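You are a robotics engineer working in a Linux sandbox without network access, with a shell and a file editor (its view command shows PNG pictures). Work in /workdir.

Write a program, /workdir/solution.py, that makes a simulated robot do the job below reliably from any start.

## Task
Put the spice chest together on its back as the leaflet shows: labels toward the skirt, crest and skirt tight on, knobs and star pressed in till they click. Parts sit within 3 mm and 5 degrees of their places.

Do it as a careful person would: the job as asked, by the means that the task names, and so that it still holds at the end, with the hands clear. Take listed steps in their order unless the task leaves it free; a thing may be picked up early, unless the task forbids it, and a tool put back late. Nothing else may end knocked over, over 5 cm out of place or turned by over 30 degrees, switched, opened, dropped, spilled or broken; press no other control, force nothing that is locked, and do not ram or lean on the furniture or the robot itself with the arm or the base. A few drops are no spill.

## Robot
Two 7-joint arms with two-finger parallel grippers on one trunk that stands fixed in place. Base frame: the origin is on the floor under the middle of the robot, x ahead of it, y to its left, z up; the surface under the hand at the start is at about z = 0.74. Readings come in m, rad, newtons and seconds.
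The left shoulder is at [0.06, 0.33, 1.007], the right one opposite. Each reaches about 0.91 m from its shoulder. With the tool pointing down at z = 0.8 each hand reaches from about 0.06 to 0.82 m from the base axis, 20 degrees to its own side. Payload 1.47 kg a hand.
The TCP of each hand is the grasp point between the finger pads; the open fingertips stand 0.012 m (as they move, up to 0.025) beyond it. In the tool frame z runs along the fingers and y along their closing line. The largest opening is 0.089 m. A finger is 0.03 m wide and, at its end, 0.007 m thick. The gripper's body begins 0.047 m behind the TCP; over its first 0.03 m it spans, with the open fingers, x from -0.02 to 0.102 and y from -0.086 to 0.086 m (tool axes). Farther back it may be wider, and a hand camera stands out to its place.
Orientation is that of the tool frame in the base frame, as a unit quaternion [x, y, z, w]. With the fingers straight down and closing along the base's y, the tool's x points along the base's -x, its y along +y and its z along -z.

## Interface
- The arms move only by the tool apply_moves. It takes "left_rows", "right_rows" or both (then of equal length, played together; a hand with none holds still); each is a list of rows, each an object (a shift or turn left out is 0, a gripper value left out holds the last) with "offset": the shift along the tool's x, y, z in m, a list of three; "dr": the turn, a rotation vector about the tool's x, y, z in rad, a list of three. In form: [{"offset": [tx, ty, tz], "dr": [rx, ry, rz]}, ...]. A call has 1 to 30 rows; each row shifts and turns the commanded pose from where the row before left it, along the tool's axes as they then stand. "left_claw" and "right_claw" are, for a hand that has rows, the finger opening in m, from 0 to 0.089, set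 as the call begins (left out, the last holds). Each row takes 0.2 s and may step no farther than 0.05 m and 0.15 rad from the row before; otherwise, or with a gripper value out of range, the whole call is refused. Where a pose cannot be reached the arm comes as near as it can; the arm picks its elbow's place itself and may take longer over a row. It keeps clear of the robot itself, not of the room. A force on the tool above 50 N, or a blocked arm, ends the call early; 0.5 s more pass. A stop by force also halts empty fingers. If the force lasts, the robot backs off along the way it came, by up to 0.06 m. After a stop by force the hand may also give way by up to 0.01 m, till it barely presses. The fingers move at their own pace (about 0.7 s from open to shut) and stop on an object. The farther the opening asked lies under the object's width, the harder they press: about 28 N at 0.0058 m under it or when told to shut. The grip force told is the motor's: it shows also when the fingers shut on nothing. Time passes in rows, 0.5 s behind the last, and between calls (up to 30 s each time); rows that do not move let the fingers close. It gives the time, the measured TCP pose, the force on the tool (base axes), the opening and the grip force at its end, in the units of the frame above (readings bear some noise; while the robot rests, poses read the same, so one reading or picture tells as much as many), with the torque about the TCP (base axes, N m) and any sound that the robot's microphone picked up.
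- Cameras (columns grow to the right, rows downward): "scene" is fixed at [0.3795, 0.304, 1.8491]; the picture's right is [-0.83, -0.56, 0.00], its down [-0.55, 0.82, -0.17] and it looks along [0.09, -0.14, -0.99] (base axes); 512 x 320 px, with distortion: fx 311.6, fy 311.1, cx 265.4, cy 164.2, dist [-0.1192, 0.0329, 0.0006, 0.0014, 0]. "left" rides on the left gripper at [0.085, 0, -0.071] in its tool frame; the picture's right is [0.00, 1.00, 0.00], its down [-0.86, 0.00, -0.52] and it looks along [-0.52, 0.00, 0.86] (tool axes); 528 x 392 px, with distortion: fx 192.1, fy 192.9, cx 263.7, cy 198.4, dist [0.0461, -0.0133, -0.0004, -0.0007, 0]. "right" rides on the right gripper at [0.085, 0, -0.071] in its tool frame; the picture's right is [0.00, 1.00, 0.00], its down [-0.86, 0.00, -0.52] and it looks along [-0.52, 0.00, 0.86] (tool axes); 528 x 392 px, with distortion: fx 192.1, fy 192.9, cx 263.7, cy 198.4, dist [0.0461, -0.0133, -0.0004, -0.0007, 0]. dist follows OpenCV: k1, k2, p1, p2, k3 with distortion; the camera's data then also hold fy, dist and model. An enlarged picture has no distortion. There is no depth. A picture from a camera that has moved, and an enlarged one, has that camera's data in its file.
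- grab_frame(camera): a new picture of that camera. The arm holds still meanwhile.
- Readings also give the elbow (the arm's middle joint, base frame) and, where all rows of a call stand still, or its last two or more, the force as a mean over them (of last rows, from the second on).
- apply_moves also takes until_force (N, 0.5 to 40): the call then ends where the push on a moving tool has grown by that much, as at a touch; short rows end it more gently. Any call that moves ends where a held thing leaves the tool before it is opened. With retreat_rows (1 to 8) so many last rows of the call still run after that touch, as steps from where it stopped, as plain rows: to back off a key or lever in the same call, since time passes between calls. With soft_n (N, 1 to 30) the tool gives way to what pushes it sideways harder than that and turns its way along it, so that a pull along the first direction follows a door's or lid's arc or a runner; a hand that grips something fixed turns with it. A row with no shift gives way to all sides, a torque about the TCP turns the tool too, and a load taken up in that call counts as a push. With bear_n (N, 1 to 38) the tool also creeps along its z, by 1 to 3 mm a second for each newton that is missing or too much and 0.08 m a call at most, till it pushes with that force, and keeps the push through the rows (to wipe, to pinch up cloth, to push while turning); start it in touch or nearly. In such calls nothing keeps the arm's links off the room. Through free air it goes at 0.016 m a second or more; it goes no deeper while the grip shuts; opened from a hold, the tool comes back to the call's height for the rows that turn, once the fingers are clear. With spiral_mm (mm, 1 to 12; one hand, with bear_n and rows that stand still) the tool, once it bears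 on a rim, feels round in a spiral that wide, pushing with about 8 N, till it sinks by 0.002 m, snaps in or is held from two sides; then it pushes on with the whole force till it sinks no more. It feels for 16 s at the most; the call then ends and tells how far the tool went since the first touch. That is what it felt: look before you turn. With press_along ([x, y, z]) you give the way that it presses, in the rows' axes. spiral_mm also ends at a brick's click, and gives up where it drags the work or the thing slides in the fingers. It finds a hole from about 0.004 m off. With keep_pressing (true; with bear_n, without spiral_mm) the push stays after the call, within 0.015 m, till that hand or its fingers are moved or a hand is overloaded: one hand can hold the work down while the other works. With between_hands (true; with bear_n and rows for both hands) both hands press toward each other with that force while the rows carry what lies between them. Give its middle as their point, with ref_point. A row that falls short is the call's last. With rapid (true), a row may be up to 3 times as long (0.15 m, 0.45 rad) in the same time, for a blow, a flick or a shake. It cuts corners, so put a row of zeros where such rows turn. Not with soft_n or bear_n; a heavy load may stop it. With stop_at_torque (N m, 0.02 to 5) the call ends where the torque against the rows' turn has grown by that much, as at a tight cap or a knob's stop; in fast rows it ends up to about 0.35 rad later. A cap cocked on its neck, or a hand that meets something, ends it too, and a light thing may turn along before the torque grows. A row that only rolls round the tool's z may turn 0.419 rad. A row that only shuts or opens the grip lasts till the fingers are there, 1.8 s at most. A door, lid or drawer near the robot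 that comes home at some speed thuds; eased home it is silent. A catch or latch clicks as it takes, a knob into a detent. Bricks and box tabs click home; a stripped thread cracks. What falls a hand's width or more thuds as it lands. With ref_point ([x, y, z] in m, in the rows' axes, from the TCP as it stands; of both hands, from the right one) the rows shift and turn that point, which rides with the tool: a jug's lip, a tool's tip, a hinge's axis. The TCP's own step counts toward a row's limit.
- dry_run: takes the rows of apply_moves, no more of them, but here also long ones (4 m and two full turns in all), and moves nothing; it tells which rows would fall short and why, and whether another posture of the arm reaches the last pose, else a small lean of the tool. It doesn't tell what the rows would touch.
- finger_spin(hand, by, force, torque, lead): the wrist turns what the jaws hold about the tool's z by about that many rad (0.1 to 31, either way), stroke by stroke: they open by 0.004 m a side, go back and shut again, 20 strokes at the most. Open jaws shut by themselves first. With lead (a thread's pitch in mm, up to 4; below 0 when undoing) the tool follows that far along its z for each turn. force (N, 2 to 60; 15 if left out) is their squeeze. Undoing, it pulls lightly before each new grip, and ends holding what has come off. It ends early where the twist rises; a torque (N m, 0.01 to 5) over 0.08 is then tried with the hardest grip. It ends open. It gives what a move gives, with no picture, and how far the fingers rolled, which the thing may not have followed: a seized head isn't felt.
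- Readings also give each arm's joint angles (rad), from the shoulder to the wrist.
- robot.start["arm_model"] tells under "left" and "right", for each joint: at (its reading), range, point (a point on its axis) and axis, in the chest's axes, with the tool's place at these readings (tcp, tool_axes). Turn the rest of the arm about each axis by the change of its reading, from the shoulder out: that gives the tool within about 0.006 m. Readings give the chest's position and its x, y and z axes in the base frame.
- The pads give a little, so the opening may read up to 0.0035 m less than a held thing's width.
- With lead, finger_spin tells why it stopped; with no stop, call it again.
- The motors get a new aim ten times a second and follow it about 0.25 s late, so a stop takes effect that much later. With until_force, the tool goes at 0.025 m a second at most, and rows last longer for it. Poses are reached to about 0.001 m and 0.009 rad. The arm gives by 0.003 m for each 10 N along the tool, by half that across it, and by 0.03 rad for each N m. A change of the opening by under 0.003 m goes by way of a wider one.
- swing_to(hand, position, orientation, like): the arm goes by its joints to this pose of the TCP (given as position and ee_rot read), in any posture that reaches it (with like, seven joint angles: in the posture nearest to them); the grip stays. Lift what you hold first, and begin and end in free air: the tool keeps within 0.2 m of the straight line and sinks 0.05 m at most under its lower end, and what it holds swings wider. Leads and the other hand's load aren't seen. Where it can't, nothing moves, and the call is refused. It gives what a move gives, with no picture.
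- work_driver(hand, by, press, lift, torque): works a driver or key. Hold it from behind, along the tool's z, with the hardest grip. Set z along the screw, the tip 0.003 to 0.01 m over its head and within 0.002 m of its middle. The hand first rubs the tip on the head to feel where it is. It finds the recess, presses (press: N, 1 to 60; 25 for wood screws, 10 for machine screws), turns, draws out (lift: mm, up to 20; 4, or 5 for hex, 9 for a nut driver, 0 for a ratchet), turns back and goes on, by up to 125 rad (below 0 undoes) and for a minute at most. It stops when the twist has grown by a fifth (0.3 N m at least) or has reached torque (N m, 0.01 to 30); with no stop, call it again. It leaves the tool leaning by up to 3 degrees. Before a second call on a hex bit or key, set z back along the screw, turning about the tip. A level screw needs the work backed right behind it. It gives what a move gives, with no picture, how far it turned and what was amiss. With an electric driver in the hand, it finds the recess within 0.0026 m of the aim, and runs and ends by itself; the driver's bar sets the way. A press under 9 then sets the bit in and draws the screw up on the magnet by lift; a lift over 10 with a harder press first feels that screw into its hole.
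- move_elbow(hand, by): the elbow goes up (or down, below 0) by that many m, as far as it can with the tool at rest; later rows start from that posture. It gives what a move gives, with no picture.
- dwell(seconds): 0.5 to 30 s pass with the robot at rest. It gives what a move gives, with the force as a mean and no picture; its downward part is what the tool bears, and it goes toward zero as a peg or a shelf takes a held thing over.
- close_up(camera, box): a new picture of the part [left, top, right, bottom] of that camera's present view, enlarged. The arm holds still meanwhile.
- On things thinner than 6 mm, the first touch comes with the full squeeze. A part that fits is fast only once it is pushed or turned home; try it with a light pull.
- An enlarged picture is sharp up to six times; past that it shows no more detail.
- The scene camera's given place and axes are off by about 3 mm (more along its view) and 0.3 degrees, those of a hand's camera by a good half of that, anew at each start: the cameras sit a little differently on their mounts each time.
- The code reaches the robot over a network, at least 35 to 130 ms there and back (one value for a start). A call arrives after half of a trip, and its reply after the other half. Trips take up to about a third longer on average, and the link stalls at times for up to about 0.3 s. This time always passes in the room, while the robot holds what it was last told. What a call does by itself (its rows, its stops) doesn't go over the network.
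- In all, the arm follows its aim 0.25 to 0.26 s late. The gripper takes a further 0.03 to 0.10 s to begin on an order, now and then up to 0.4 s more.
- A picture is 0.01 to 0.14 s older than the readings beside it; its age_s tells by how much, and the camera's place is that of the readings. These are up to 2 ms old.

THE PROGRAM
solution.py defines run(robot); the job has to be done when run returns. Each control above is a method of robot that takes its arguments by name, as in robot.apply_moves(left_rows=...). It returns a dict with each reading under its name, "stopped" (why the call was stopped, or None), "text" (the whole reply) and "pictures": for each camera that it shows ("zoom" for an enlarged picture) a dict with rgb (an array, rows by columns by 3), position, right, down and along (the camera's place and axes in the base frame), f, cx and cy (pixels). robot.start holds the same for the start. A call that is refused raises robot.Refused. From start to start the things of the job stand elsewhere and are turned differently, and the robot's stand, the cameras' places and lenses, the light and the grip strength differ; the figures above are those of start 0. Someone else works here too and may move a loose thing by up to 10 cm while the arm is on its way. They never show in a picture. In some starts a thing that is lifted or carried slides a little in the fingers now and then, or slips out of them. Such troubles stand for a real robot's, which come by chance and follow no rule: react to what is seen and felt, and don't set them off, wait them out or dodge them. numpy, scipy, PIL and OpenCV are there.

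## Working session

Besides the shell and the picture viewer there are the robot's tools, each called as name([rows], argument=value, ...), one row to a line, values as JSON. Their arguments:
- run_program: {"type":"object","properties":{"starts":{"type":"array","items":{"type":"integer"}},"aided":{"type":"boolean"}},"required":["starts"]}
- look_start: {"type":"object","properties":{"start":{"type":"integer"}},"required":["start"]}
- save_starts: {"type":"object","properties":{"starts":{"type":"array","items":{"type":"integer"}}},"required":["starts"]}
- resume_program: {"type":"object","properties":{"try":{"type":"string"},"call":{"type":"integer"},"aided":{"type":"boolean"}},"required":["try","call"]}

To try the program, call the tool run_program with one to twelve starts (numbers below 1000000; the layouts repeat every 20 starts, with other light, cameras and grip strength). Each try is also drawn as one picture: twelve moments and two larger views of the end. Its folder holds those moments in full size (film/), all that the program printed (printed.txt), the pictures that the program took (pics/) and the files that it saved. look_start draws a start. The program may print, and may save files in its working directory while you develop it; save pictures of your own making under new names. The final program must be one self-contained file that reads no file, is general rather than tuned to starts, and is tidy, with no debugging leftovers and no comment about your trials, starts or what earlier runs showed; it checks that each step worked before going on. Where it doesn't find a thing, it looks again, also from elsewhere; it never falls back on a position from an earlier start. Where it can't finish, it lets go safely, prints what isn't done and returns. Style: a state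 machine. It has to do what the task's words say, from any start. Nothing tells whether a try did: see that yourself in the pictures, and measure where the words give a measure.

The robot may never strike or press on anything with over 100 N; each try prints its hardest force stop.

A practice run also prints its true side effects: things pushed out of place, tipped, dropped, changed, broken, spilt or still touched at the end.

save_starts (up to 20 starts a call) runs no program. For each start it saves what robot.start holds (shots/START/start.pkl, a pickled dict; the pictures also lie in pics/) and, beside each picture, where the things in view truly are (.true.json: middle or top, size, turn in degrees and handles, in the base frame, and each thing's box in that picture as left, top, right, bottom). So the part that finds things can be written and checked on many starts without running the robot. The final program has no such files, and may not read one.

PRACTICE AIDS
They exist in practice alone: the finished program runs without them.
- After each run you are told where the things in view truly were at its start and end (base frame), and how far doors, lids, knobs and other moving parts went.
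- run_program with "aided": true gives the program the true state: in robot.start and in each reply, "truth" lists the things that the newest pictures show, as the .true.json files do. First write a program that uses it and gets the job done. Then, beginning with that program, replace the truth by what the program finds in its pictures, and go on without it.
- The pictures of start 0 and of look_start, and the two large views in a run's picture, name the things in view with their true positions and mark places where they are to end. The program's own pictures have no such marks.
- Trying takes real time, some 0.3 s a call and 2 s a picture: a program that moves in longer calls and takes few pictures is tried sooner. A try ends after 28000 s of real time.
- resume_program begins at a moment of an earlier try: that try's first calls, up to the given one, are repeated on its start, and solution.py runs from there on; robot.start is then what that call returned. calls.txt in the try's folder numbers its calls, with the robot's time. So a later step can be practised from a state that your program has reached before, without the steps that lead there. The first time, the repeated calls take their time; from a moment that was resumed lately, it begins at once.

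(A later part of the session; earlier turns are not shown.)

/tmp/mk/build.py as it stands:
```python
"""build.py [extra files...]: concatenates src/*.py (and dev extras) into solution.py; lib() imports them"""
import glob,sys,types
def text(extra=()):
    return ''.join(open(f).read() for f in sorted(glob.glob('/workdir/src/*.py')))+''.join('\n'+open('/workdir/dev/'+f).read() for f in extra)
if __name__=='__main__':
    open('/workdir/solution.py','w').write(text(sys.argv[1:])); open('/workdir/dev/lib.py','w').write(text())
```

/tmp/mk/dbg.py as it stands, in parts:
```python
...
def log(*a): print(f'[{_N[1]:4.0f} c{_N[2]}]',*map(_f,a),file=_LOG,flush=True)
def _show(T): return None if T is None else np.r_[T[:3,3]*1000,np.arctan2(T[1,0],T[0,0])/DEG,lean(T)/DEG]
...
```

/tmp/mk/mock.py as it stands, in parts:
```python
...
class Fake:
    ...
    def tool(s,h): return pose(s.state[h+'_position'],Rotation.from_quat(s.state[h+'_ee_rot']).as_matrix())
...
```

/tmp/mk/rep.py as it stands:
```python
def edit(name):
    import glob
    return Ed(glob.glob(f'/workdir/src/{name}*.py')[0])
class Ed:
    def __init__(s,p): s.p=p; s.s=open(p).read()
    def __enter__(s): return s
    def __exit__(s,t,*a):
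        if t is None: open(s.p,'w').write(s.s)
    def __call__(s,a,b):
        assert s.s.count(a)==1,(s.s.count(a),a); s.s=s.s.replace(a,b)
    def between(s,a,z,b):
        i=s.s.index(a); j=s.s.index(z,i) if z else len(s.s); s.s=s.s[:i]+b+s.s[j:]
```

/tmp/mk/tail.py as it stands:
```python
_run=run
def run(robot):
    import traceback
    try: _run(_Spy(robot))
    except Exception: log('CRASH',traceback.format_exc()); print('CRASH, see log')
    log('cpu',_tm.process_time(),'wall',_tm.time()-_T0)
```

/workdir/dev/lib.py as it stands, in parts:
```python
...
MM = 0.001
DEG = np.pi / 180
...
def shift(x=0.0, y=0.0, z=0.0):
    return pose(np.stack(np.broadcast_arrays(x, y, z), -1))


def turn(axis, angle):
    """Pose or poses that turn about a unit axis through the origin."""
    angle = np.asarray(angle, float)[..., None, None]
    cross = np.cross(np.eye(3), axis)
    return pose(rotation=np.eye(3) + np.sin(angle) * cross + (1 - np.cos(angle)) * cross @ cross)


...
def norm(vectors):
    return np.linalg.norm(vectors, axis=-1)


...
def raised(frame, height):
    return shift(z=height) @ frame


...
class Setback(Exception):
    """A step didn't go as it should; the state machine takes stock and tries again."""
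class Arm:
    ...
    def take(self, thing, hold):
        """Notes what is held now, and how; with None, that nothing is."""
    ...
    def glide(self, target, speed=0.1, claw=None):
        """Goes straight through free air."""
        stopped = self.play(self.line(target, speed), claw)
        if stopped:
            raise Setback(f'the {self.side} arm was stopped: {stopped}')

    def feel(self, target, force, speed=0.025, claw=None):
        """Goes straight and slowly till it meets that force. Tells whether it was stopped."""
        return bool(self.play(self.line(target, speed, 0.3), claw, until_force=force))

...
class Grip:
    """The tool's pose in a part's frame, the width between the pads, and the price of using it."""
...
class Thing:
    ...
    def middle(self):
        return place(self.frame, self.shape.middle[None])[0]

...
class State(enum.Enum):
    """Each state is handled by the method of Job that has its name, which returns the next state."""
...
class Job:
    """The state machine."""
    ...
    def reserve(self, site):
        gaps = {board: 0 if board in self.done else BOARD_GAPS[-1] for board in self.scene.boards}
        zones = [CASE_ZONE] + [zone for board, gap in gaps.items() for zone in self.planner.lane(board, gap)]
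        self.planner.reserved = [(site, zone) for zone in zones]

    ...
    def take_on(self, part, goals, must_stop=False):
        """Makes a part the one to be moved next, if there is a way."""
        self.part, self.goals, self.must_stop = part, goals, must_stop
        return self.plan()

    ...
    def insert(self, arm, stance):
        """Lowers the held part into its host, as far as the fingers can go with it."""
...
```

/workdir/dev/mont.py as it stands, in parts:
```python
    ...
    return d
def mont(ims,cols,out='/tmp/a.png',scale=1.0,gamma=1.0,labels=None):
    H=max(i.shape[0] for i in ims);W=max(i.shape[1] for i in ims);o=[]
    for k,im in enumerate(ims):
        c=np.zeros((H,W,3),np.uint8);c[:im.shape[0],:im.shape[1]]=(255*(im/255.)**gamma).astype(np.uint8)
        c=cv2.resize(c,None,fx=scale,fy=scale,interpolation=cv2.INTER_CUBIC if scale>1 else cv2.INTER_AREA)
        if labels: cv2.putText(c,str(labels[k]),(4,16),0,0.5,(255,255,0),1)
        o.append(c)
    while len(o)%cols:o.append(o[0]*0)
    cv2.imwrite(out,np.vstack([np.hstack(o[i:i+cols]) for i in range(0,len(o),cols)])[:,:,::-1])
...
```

View /workdir/runs/030_start214/film.png

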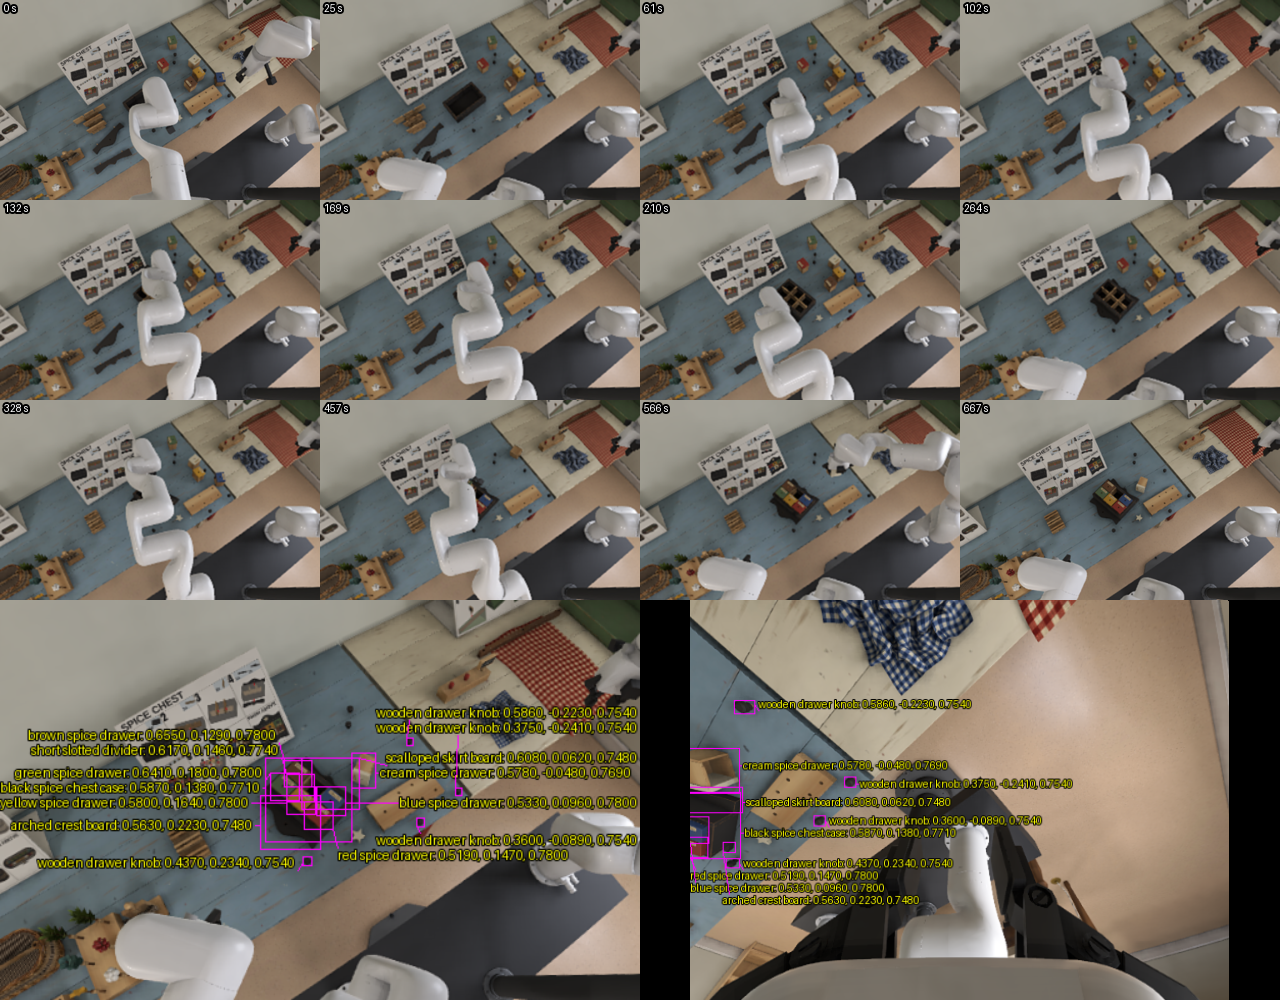

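```bash
cd /workdir; awk '$2>465' runs/030_start214/calls.txt | awk '{printf "%s:%s:%s ",$1,$2,substr($4,1,5)}'; echo; ls runs/030_start214/pics | grep png | tail -62 | tr '\n' ' '; sed -n 135,300p src/65_planner.py
```

```text
289:465.1:apply 290:466.1:apply 291:466.2:grab_ 292:470.9:swing 293:474.0:swing 294:475.2:apply 295:475.3:close 296:479.2:apply 297:480.9:apply 298:482.1:apply 299:484.0:apply 300:489.0:apply 301:490.4:apply 302:490.5:close 303:493.1:apply 304:494.3:apply 305:497.9:apply 306:498.0:grab_ 307:503.8:apply 308:503.9:grab_ 309:507.4:apply 310:507.5:close 311:510.2:apply 312:511.4:apply 313:514.3:apply 314:514.4:grab_ 315:519.4:apply 316:519.5:grab_ 317:523.0:apply 318:523.1:close 319:525.8:apply 320:527.0:apply 321:530.0:apply 322:530.1:grab_ 323:535.1:apply 324:535.2:grab_ 325:538.6:apply 326:538.7:close 327:541.3:apply 328:542.5:apply 329:545.4:apply 330:545.5:grab_ 331:550.5:apply 332:550.8:grab_ 333:554.3:apply 334:554.4:close 335:557.0:apply 336:558.2:apply 337:561.1:apply 338:561.2:grab_ 339:566.3:apply 340:566.4:grab_ 341:569.6:apply 342:569.7:close 343:572.5:apply 344:573.7:apply 345:576.5:apply 346:576.6:grab_ 347:581.7:apply 348:581.8:grab_ 349:585.2:apply 350:585.3:close 351:588.0:apply 352:589.1:apply 353:592.0:apply 354:592.1:grab_ 355:597.1:apply 356:597.2:grab_ 357:600.5:apply 358:600.6:close 359:603.4:apply 360:604.6:apply 361:607.5:apply 362:607.5:grab_ 363:612.6:apply 364:612.7:grab_ 365:616.0:apply 366:616.1:close 367:618.7:apply 368:619.9:apply 369:622.7:apply 370:622.8:grab_ 371:627.9:apply 372:628.0:grab_ 373:631.5:apply 374:631.6:close 375:634.2:apply 376:635.5:apply 377:638.5:apply 378:638.6:grab_ 379:643.8:apply 380:643.9:grab_ 381:647.3:apply 382:647.4:close 383:649.9:apply 384:651.1:apply 385:654.1:apply 386:654.1:grab_ 387:659.2:apply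 388:659.3:grab_ 389:662.3:apply 390:663.5:apply 391:664.7:apply 392:667.1:swing 
222_zoom.png 230_zoom.png 231_left.png 235_left.png 238_left.png 240_left.png 246_left.png 250_zoom.png 257_zoom.png 258_left.png 261_left.png 265_left.png 269_zoom.png 276_right.png 279_right.png 282_zoom.png 288_zoom.png 289_right.png 293_right.png 296_right.png 299_zoom.png 306_zoom.png 311_right.png 315_zoom.png 324_zoom.png 325_left.png 328_left.png 331_left.png 335_zoom.png 343_zoom.png 347_right.png 349_right.png 351_zoom.png 356_right.png 358_right.png 360_zoom.png 364_right.png 367_right.png 369_zoom.png 373_right.png 375_right.png 377_zoom.png 381_right.png 384_right.png 386_zoom.png 390_right.png 392_right.png 394_zoom.png 398_right.png 401_right.png 403_zoom.png 407_right.png 409_right.png 411_zoom.png 415_right.png 417_right.png 420_zoom.png 424_right.png 426_right.png 428_zoom.png 432_right.png 434_right.png             costs[:, :, i][lowest < TABLE - self.leeway[i]] = np.inf
        open_sides = np.array([spot.frame[:3, :3] @ spot.open_side for spot in self.spots])[:, None, None]
        costs += 0.4 * np.maximum(-np.sum(open_sides * self.tools[..., :3, 0], -1, keepdims=True), 0)
        detours = np.stack([surroundings.detour(arm, self.tools) for arm in arms], -1)
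        is_start, is_goal = self.is_start[:, None, None, None], self.is_goal[:, None, None, None]
        is_held = np.arange(len(self.grips))[:, None] >= len(part.kind.grips)
        self.take = np.where(is_goal | is_held, np.inf, costs + detours * is_start)
        self.leave = np.where(is_start, np.inf, costs + detours * is_held)
        self.lifts, self.checked = np.zeros(costs.shape), np.isinf(costs)

    def check(self, entry):
        """Works out the true costs of an entry, and of the most promising others at its spot."""
        index, spot = entry[0], self.spots[entry[0]]
        waiting = np.where(self.checked[index], np.inf, np.minimum(self.take[index], self.leave[index]))
        waiting[:, entry[2], entry[3]] -= 2
        waiting[entry[1:]] = -NO_WAY
        chosen = np.argsort(waiting, None)[:min(120, np.isfinite(waiting).sum())]
        twin, grip, side = np.unravel_index(chosen, waiting.shape)
        tools, widths = self.tools[index, twin, grip], np.array([self.grips[i].width for i in grip])
        lift, cost = np.zeros((2, len(chosen)))
        for width in np.unique(widths):
            these, opening = widths == width, min(width + spot.room, Arm.WIDEST)
            lift[these], cost[these] = self.surroundings.clearance(tools[these], width, opening)
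        cost[lift > spot.drop + self.leeway[grip]] = np.inf
        for i, arm in enumerate(self.arms):
            these = (side == i) & np.isfinite(cost)
            if these.any():
                both = np.r_[tools[these], spot.way_out(max(spot.depth + 0.01, 0.025)) @ tools[these]]
                reached = self.surroundings.reaches(arm, both, spot.reach).reshape(2, -1).all(0)
                cost[these] += np.where(reached, 0, np.inf)
        entries = index, twin, grip, side
        self.take[entries] += np.where(lift > 0, np.inf, cost)
        self.leave[entries] += cost + 10 * lift
        self.lifts[entries], self.checked[entries] = lift, True

    def trace(self, must_stop):
        """The cost of the cheapest route as things stand, and its entries: by turns to take and to leave."""
        fees = np.array([spot.cost for spot in self.spots])[:, None, None]
        take, leave = self.take.min(1), self.leave.min(1) + fees
        onward = np.where(self.is_goal, 0, NO_WAY)
        for _ in range(4):
            departures = take + 1 + (leave + onward[:, None, None]).min(0)
            onward = np.minimum(onward, departures.min((1, 2)))
        arrivals = leave + onward[:, None, None]
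        first = np.where(self.is_goal[:, None, None] & must_stop, np.inf, arrivals)
        entries = []
        if self.holder:
            grip, side = len(self.grips) - 1, self.arms.index(self.holder)
            cost = first[:, grip, side].min()
        else:
            options = np.where(self.is_start[:, None, None], take + fees + first.min(0), np.inf)
            (spot, grip, side), cost = np.unravel_index(options.argmin(), options.shape), options.min()
            entries.append((spot, self.take[spot, :, grip, side].argmin(), grip, side))
        for ends in [first] + [arrivals] * 4:
            spot = ends[:, grip, side].argmin()
            entries.append((spot, self.leave[spot, :, grip, side].argmin(), grip, side))
            if not 0 < onward[spot] < NO_WAY:
                break
            grip, side = np.unravel_index(departures[spot].argmin(), departures[spot].shape)
            entries.append((spot, self.take[spot, :, grip, side].argmin(), grip, side))
        return cost, entries

    def next_stance(self, must_stop, limit):
        """The first stance of the cheapest sound route, if that costs less than the limit."""
        for _ in range(150):
            cost, entries = self.trace(must_stop)
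            if not cost < limit:
                break
            doubtful = [entry for entry in entries if not self.checked[entry]]
            if not doubtful:
                spot, twin, grip, side = entries[0]
                return Stance(self.arms[side], self.grips[grip], self.spots[spot], self.part.kind.twins[twin],
                              self.lifts[entries[0]], cost)
            for entry in doubtful:
                self.check(entry)
        return None


class Planner:
    """Chooses where the case should lie, and how each part gets to its place."""

    def __init__(self, scene, arms):
        self.scene, self.arms = scene, arms
        self.reserved = []          # zones that are kept free: pairs of a pose and a box in it
        self.shunned = collections.Counter()    # fees for what has been tried in vain

    def main(self):
        """The arm that has to reach all of the chest: the one on the side of the dividers."""
        return min(self.arms, key=lambda arm: norm(arm.chain.shoulder - self.scene.long.middle))

    def plan(self, part, goals, must_stop=False):
        """The next stance for a part on its way to one of the goals, or None if there is no way."""
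        with part.by_itself():
            surroundings = Surroundings(self.scene, [part])
        starts = [] if part.held else self.starts(part)

        def search(stops, limit):
            if stops or goals:
                routes = Routes(part, self.arms, surroundings, starts, stops, goals, self.shunned)
                return routes.next_stance(must_stop, limit)

        return search([], 1.1) or search(self.stops(part), np.inf if part.held or must_stop else NO_WAY)

    def starts(self, part):
        """The part's pose, and those that closing fingers can push it into.

        A divider jams if it is leaned far in its rack, so there the arm rather stretches out fully.
        """
        racked = part.host is self.scene.rack
        axis, most = part.kind.give[:2] if lean(part.frame) < 0.2 else (part.frame[2, :3], part.kind.give[2])
        pivot = shift(z=RACK_DEPTH / 2) if racked else pose(part.shape.middle)
        reach = Chain.FULL_REACH if racked else Chain.WRIST_REACH
        return [Spot(part.frame @ pivot @ turn(axis, share * most * DEG) @ inverse(pivot), depth=RACK_DEPTH * racked,
                     cost=cost + 0.2 * (share != 0) + (1.2 if racked else 0.6) * abs(share),
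                     room=room + 0.045 * abs(share) * most * DEG, reach=reach)
                for share in (np.linspace(-1, 1, 29 if racked else 7) if most else [0])
                for room, cost in ((GRIP_ROOM, 0), (TIGHT_ROOM, 0.2))]

    def room(self, part):
        """A map of how far the table is free for a part."""
        free = self.scene.bare & (self.scene.heights([part]) <= TABLE)
        tops = Relief.points(np.s_[:, :], TABLE + part.shape.corners[:, 2].max())
        return Relief.inside(free & ~self.is_reserved(part, tops))

    def is_reserved(self, part, points):
        """Which of the points a part must leave free while it waits."""
        reserved = np.zeros(points.shape[:-1], bool)
        for frame, zone in self.reserved if part not in self.scene.dividers else []:
            reserved |= within(place(inverse(frame), points), zone)
        return reserved

    def shove(self, part):
        """The arm, and the way of its shut fingers, to push a part toward free table. None if there is no way."""
        scene, room = self.scene, self.room(part)
        solid = cv2.erode(np.maximum(scene.heights([part]), scene.unknown), np.ones((5, 5), np.uint8))
        outline = place(part.frame, part.shape.edges[::2, 0])
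        level = max(part.middle[2] - 3 * MM, TABLE + 1.5 * MM) + fingertip(0)
        ways, fees = [], []
        for heading in product(shift(*part.middle[:2], level), part.bearings, turn(Z, np.radians([0, -20, 20]))):
            ahead, aside, _ = place(inverse(heading), outline).T
            touch = ahead[np.abs(aside) < 0.02].min() - 12 * MM
            for distance in np.arange(1, 11) * 0.01:
                moved = outline + distance * heading[:3, 0]
                if Relief.depth(solid, moved) > 3 * MM:
                    break
                if distance > 0.035 and scene.bare[Relief.cells(moved)].all():
                    points = shift(touch + np.array([-0.014, -0.014, distance]), 0, [0.06, 0, 0])
                    ways += list(heading @ points @ round_the_clock(4)[:, None] @ DOWN)
                    fees += [3 * distance - 100 * np.minimum(room[Relief.cells(moved)], 0.03).mean()] * 4
        with contextlib.suppress(Setback):
            if ways:
                arm, index = Surroundings(scene, [part]).best_way(self.arms, np.array(ways), fees=np.array(fees))
                return arm, ways[index]
        return None

    def stops(self, part):
        """Spots where a part can wait: in the rack or the peg board, and on the free table."""
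        scene, kind = self.scene, part.kind
        spots = []
        if part in scene.dividers:
            spots = [Spot(shift(0, slot * MM, 8 * MM), scene.rack, RACK_DEPTH, room=GRIP_ROOM) for slot in RACK_SLOTS]
        if part in scene.pegs:
            spins = turn(Z, np.arange(0, 72, 24 if part is scene.star else 72) * DEG)
            spots = [Spot(shift(x * MM, y * MM, STAND_TOP - PEG) @ spin, scene.stand, PEG, 3 * MM, room=GRIP_ROOM)
                     for x, y in STAND_HOLES for spin in spins]
```

```bash
cd /workdir; cat > dev/pm.py <<'EOF'
"""pm.py RUN_DIR cols n1 n2 ...: montage of the pictures that a try took"""
import sys,glob,cv2,numpy as np
d,cols=sys.argv[1],int(sys.argv[2]); ims=[]
for n in sys.argv[3:]:
    f=glob.glob(f'/workdir/runs/{d}/pics/{int(n):03d}_*.png')[0]; im=cv2.resize(cv2.imread(f),(440,327)); im=(255*(im/255.)**.75).astype(np.uint8)
    cv2.putText(im,n,(5,20),0,.7,(0,255,255),2); ims.append(im)
while len(ims)%cols: ims.append(0*ims[0])
cv2.imwrite('/tmp/a.png',np.vstack([np.hstack(ims[i:i+cols]) for i in range(0,len(ims),cols)]))
EOF
python dev/pm.py 030_start214 3 335 343 347 351 360 428 293 296 299; sed -n 300,335p src/65_planner.py
```

```text
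                     for x, y in STAND_HOLES for spin in spins]
        spots = [spot for spot in spots if spot.host.frame is not None
                 and not self.is_reserved(part, place(spot.frame, part.shape.corners)).any()
                 and all(norm(guest.local[:2, 3] - spot.local[:2, 3]) > 0.02 for guest in spot.host.guests)]

        room = self.room(part)
        places, roomy = Relief.points(np.s_[::5, ::5], TABLE).reshape(-1, 3), room[::5, ::5].ravel()
        farther = np.max([norm((places - arm.chain.shoulder)[:, :2]) for arm in self.arms], 0)
        worth = np.minimum(roomy, part.shape.radius + 0.025) - 0.15 * np.maximum(farther - 0.6, 0)
        worth[roomy < min(part.shape.radius, 0.035)] = -np.inf
        for _ in range(12):
            if np.isinf(worth.max()) or not kind.steady:
                break
            middle = places[worth.argmax()]
            worth[norm(places - middle) < 0.06] = -np.inf
            rests = kind.rests[list(kind.steady if lean(part.frame) > 0.2 else kind.steady[:1])]
            rests = pose(-place(rests, part.shape.middle[None])[:, 0] * (1, 1, 0)) @ rests
            frames = product(pose(middle), round_the_clock(8), rests)
            margins = room[Relief.cells(place(frames, part.shape.edges[::3, 0]))].min(-1)
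            spots += [Spot(frame, drop=4 * MM * (part in scene.pegs), room=GRIP_ROOM,
                           cost=0.3 * (lean(frame) > 0.2) + 15 * max(0.025 - margin, 0))
                      for frame, margin in zip(frames, margins) if margin > 7 * MM]
        return spots

    def lane(self, board, gap=BOARD_GAPS[2]):
        """The zones in which a board is put down before the case, and in which fingers and knuckles stand behind it."""
        side = 1 if board is self.scene.crest else -1
        end = 65 + (gap + board.shape.corners[:, 1].max()) / MM
        return [((-half, side * 65, floor), (half, side * (end + behind), 99))
                for half, behind, floor in ((110, 3, -9), (26, 45, -9), (58, 58, 38))]

    def blockers(self, site, zones, but=()):
        """For a pose of the case, or many: whether each loose part reaches into these zones of it."""
        scene, blocking = self.scene, {}
        parked = [peg for peg in scene.stand.guests if peg.frame is not None and peg not in but]
        for thing in scene.standing([scene.case, *scene.fixtures, *but]) + parked:
```

View /tmp/a.png

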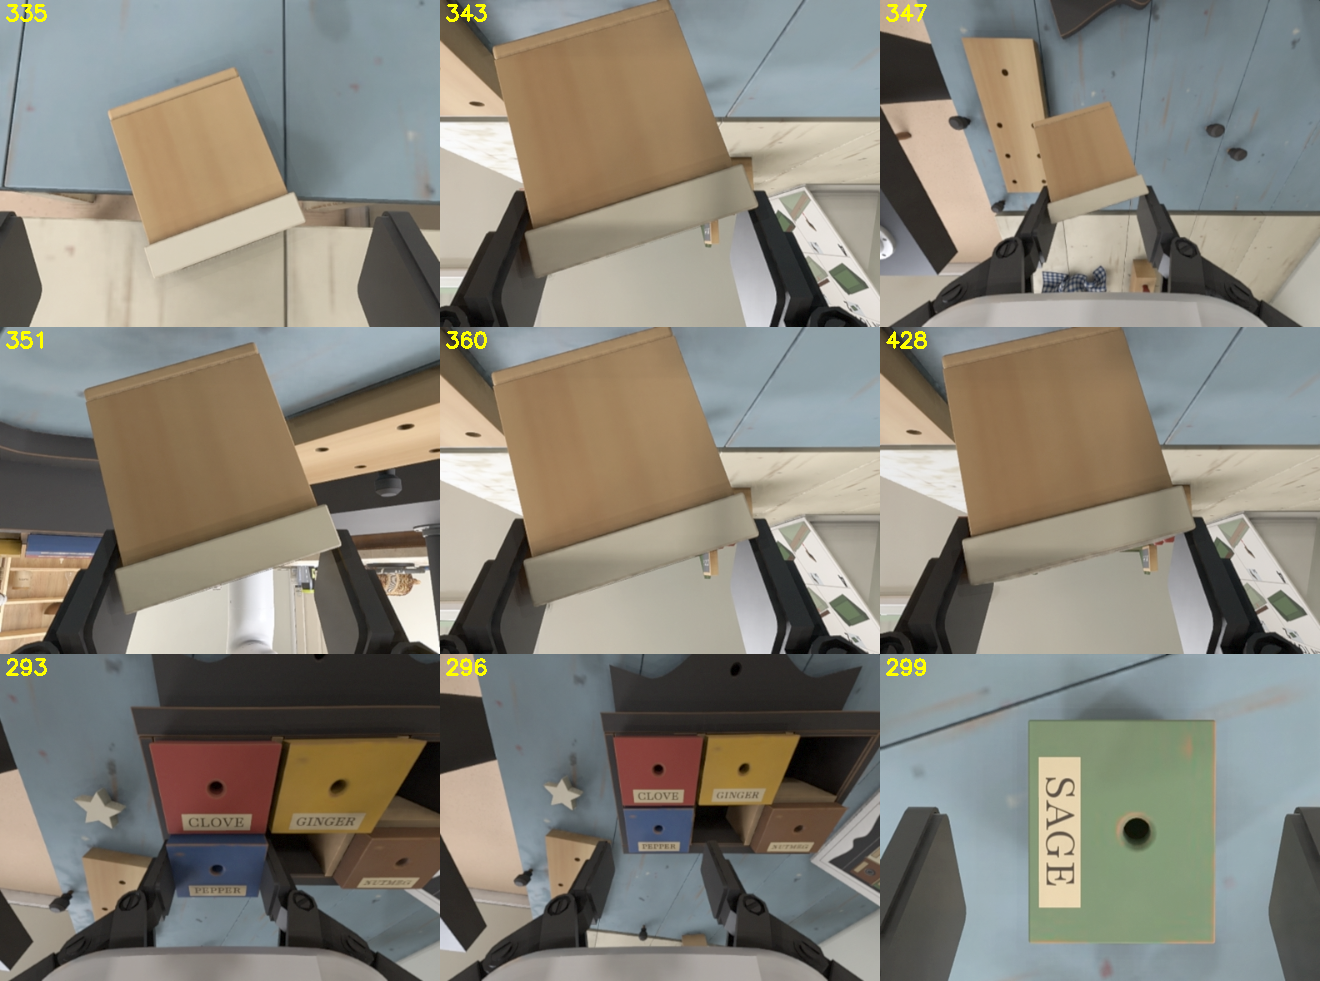

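```bash
cd /workdir; md5sum solution.py dev/solution_030.py; diff -r src dev/src_030 && echo same; ls runs | tail -3
cat > /tmp/m.py <<'EOF'
import glob,cv2,numpy as np,sys
ims=[]
for d in sorted(glob.glob(f'/workdir/runs/{sys.argv[1]}_*')):
    f=sorted(glob.glob(d+'/pics/*.png'))[-int(sys.argv[2])]; im=cv2.resize(cv2.imread(f),(528,392))[0:300,64:464]; im=(255*(im/255.)**.7).astype(np.uint8)
    cv2.putText(im,d[-3:],(5,20),0,.7,(0,255,255),2); ims.append(im)
while len(ims)%4: ims.append(0*ims[0])
cv2.imwrite('/tmp/b.png',np.vstack([np.hstack(ims[i:i+4]) for i in range(0,len(ims),4)]))
EOF
python /tmp/m.py 030 1
```

```text
df2d95c508c853d6f0d11f0ef5cb8580  solution.py
df2d95c508c853d6f0d11f0ef5cb8580  dev/solution_030.py
same
030_start212
030_start213
030_start214
```

View /tmp/b.png

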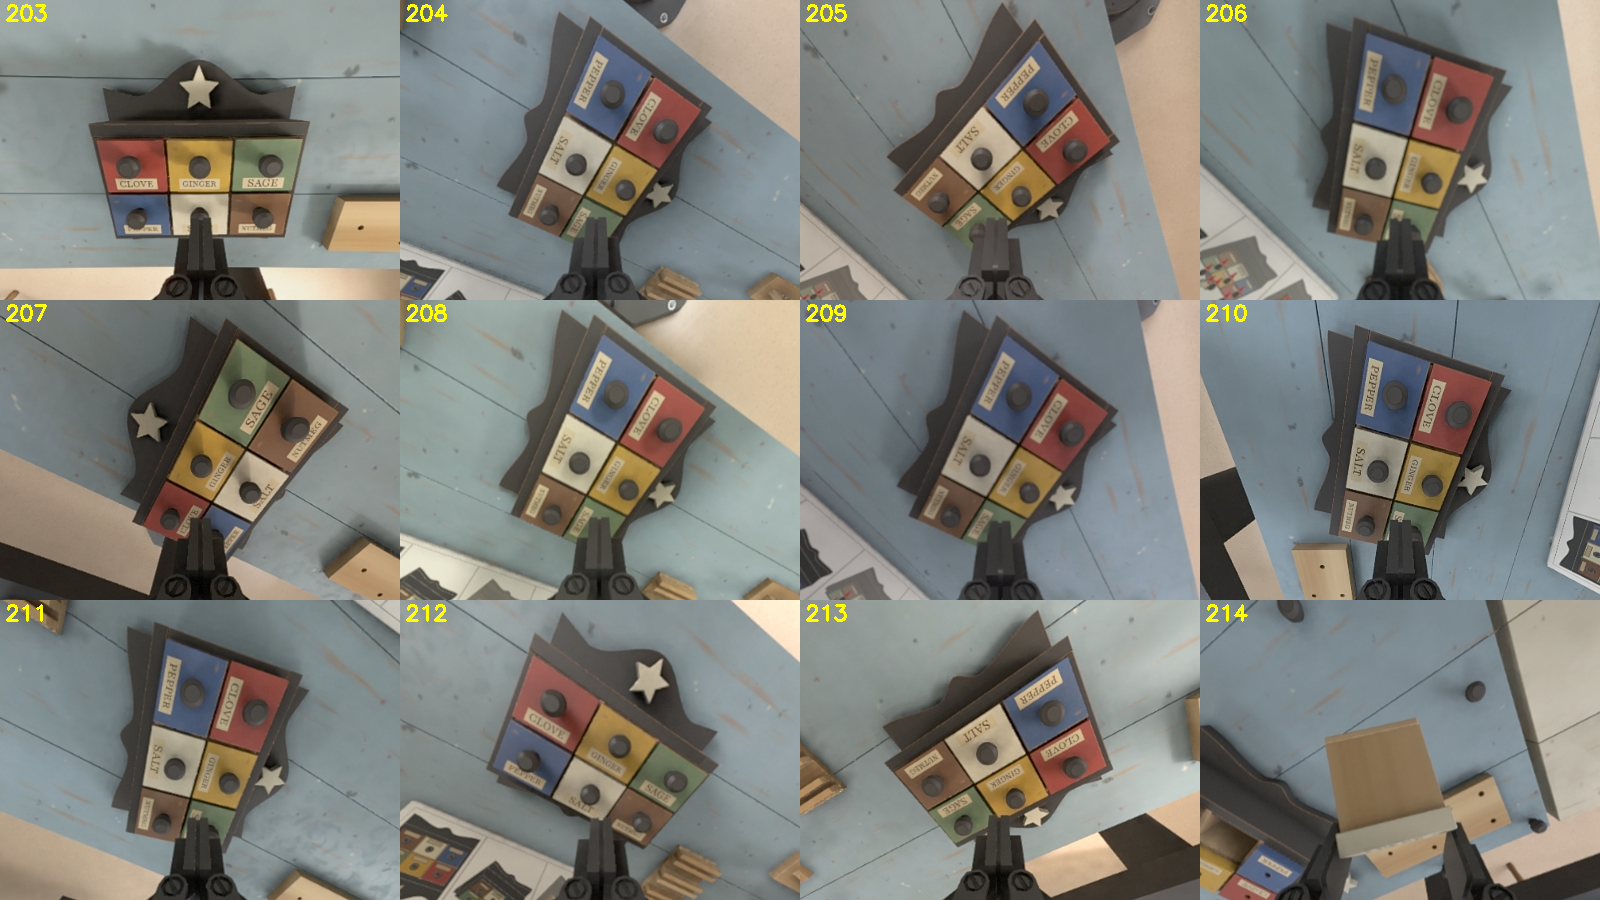

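```bash
cd /workdir; python /tmp/m.py 030 2; awk '$2>640 && $4!="apply_moves"' runs/030_start207/calls.txt | awk '{printf "%d:%s ",$2,substr($4,1,2)}'; echo; ls runs/030_start207/pics | grep png | tail -78 | sed 's/.png//' | tr '\n' ' '; sed -n 322,336p src/80_job.py
```

```text
647:cl 647:gr 651:gr 654:gr 657:sw 659:sw 660:gr 666:gr 669:sw 673:sw 674:cl 683:cl 684:gr 691:gr 694:sw 696:cl 707:cl 707:gr 722:gr 724:sw 726:cl 738:cl 739:gr 746:gr 748:sw 750:cl 763:cl 764:gr 768:gr 770:gr 773:sw 776:sw 777:gr 784:gr 787:cl 790:sw 793:sw 802:cl 806:sw 809:sw 810:cl 812:sw 821:cl 824:gr 830:sw 830:gr 835:gr 838:sw 841:sw 841:gr 844:sw 846:sw 846:gr 849:sw 849:gr 855:sw 855:gr 859:sw 859:gr 861:sw 862:gr 865:gr 867:sw 867:gr 870:sw 870:gr 874:sw 878:sw 878:gr 881:sw 881:gr 883:sw 883:gr 885:sw 885:gr 888:sw 888:gr 899:sw 902:sw 902:gr 905:sw 905:gr 908:sw 908:gr 912:gr 914:sw 914:gr 917:sw 917:gr 921:sw 925:sw 925:gr 928:sw 928:gr 930:sw 930:gr 932:sw 932:gr 935:sw 935:gr 945:sw 949:sw 949:gr 952:sw 953:gr 955:sw 955:gr 959:gr 961:sw 961:gr 964:sw 964:gr 968:sw 972:sw 972:gr 974:sw 974:gr 977:sw 977:gr 979:sw 979:gr 981:sw 981:gr 993:sw 997:sw 997:gr 1003:sw 1003:gr 1006:sw 1006:gr 1010:gr 1012:sw 1012:gr 1015:sw 1015:gr 1018:sw 1022:sw 1022:gr 1025:sw 1025:gr 1027:sw 1027:gr 1029:sw 1029:gr 1035:sw 1036:gr 1048:sw 1050:sw 1051:gr 1058:gr 1061:cl 1064:sw 1067:sw 1076:cl 1080:sw 1082:sw 1084:cl 1086:sw 1095:cl 1097:gr 1103:sw 1103:gr 1108:gr 1111:sw 1114:sw 1114:gr 1117:sw 
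465_zoom 466_right 473_right 477_zoom 484_zoom 485_right 490_right 493_zoom 501_zoom 502_right 505_right 508_right 512_left 517_left 519_zoom 528_zoom 533_zoom 541_zoom 543_left 545_left 547_left 550_right 553_left 556_left 558_left 560_left 562_left 564_left 566_left 568_left 571_right 573_right 575_right 577_right 579_right 583_left 585_left 587_left 589_left 591_left 593_left 596_right 598_right 600_right 602_right 604_right 608_left 610_left 612_left 614_left 616_left 618_left 621_right 623_right 625_right 627_right 629_right 632_left 635_left 637_left 639_left 641_left 643_left 646_right 648_right 650_right 652_right 654_right 658_left 665_left 667_zoom 676_zoom 680_zoom 688_zoom 690_left 692_left 694_left 698_right                 for arm, span in spans.items() if span < 0.74]

    # Moving a part

    def hover(self):
        """The pose from which the hand looks before it goes down."""
        stance = self.stance
        if self.part.held:
            return raised(stance.tool, stance.spot.depth + 0.028)
        return raised(stance.tool, self.over_the_top() + 0.025)

    def over_the_top(self):
        """How far the hand has to rise from its grip to have the fingertips above the part."""
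        tips = place(self.stance.tool, Hand.at(self.stance.grip.width).finger_points)
        return self.part.corners[:, 2].max() - tips[:, 2].min()
```

View /tmp/b.png

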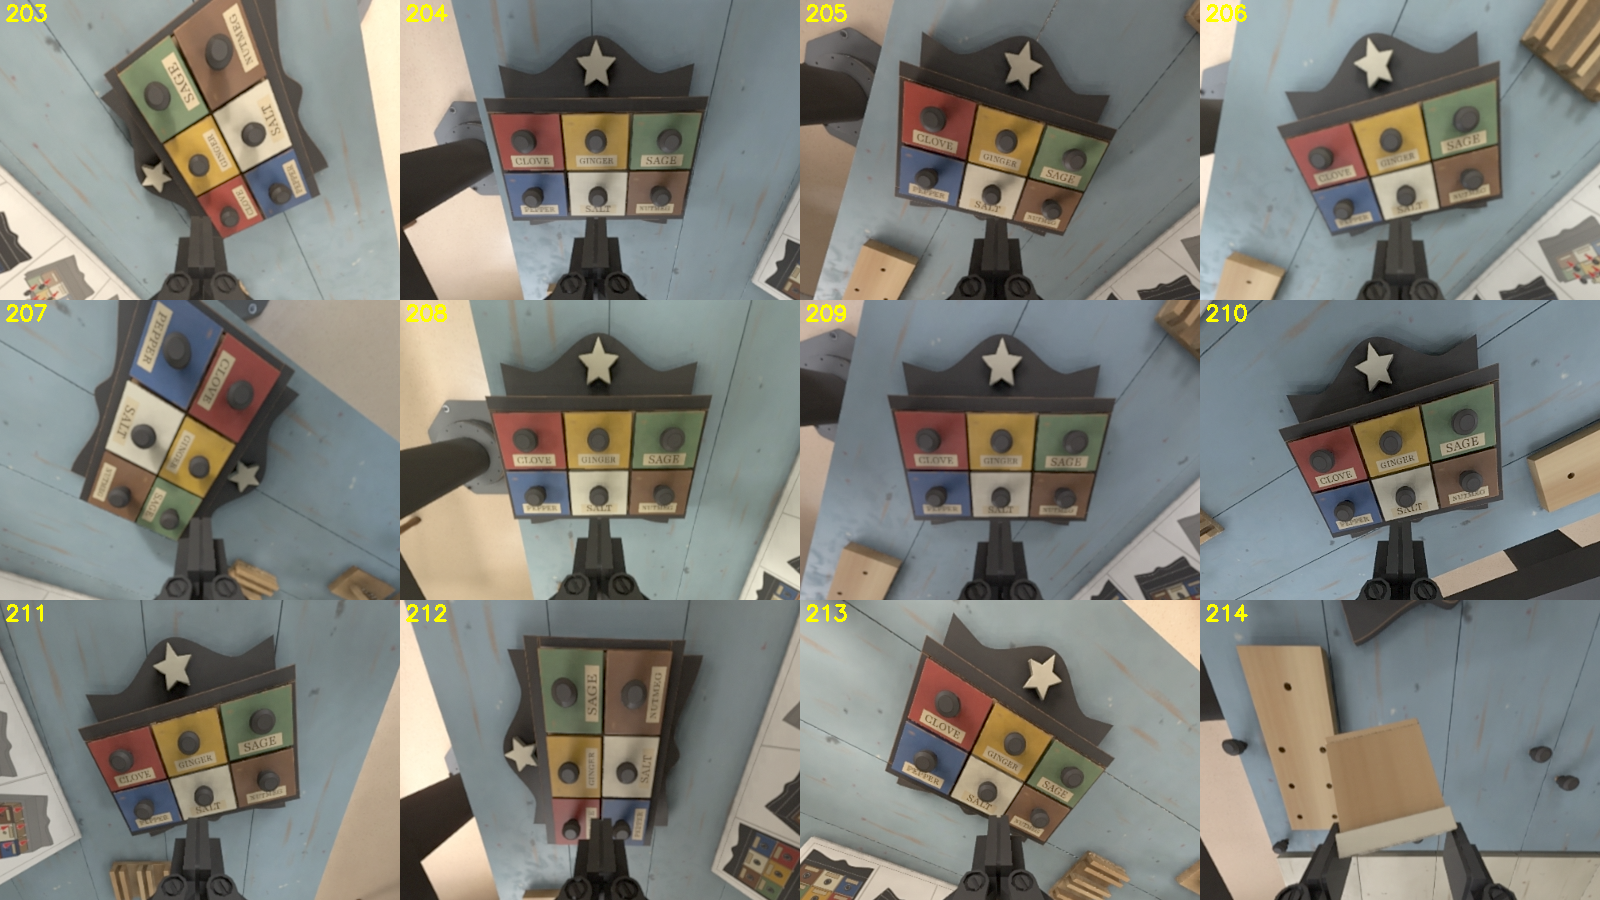

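```bash
cd /workdir; python dev/pm.py 030_start207 3 543 547 550 553 658 665
```

```text
(no output)
```

View /tmp/a.png

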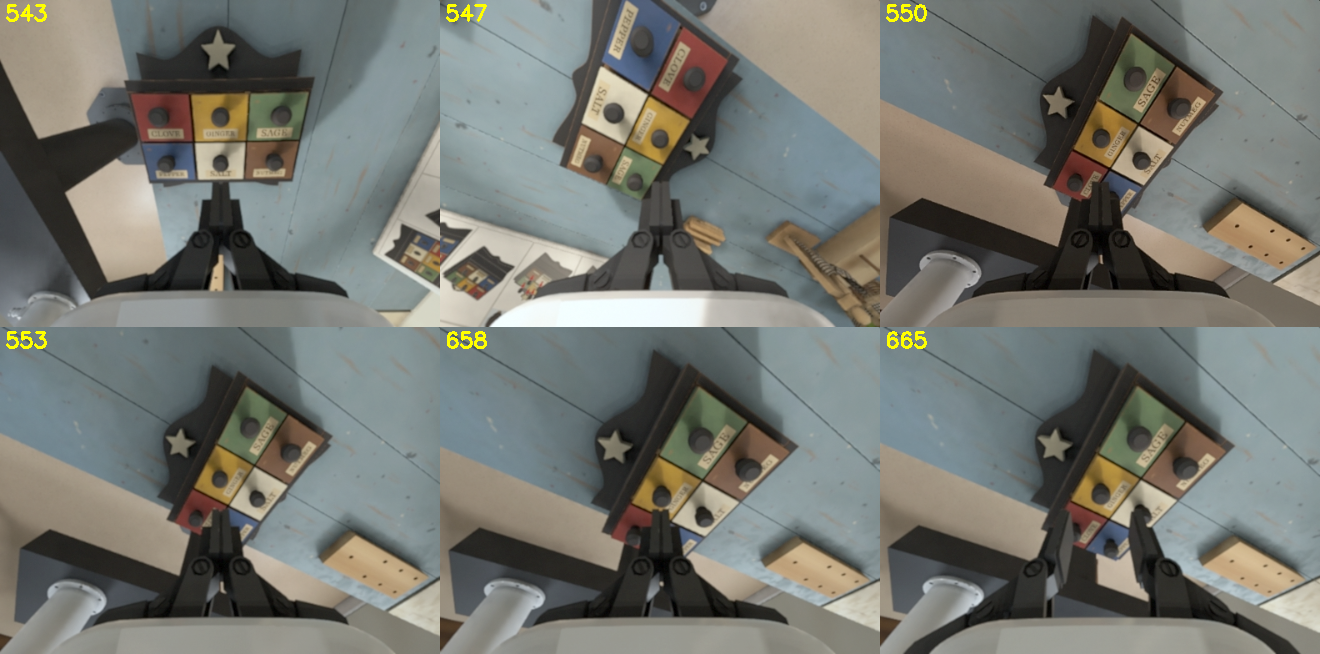

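```bash
cd /workdir; cat > /tmp/e.py <<'EOF'
import sys
sys.path.insert(0,'/workdir/dev')
from rep import edit
with edit('80') as r:
    r("self.surveys = self.looks = 0", "self.surveys = self.looks = self.balks = 0")
    r("""        self.crooked = False
        arm.glide(stance.spot.way_out""","""        self.crooked, self.balks = False, 0
        arm.glide(stance.spot.way_out""")
    r("""            arm.feel([raised(stance.tool, 0.015), raised(stance.tool, stance.lift - 1.5 * MM)], 4)
            if arm.tool[2, 3] > stance.tool[2, 3] + 8 * MM:
                raise Setback('it met something on the way down')
""","""            self.set_down(arm, stance)
""")
    r("""    def lower(self, heights""",'''    def set_down(self, arm, stance):
        """Lowers the held part onto the table. One that touches early again and again sits askew in the fingers."""
        arm.feel([raised(stance.tool, 0.015), raised(stance.tool, stance.lift - 1.5 * MM)], 4)
        if arm.tool[2, 3] > stance.tool[2, 3] + (8 + 10 * self.balks) * MM:
            self.balks += 1
            raise Setback('it met something on the way down')

    def lower(self, heights''')
    r("""        for self.part in scene.drawers + scene.pegs:
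""","""        for self.part in [*scene.drawers, scene.star, *(knob for knob in scene.knobs if knob not in self.snapped)]:
""")
EOF
python /tmp/e.py; awk 'length>120' src/*.py
cat > dev/x_skew.py <<'EOF'
# test: one drawer is set down while its hold is believed 18 degrees off
def _choose(self):
    d=min(self.scene.drawers,key=lambda t:norm(t.middle[:2]-(.55,-.1)) if t.frame is not None else 9) if not hasattr(self,'_d') else self._d
    self._d=d; self.reserve(self.scene.case.frame)
    if self.moves[d]: log('END',d.name,_show(d.frame)); return State.STOP
    self.take_on(d,[],must_stop=True); return State.APPROACH
Job.choose=_choose
def _sh2(self,arm):
    if not hasattr(self,'_once'):
        self._once=1; log('    SKEWED'); arm.take(self.part,Grip(arm.hold.tool@turn(X,18*DEG)@shift(z=.003),arm.hold.width))
Job.see_hold=_sh2
_LIMIT=200; _WALL=280
EOF
python dev/build.py dbg.py x_skew.py tail.py; cd dev; timeout 100 python mock.py 3:4:4 2>&1 | grep -v "^   " | tail -3
```

```text
The spice chest is put together.
3 time 749 calls 326 pics 126 cpu {'CHOOSE': 4, 'APPROACH': 5, 'CARRY': 5, 'PLACE': 5, 'PUSH': 2}
```

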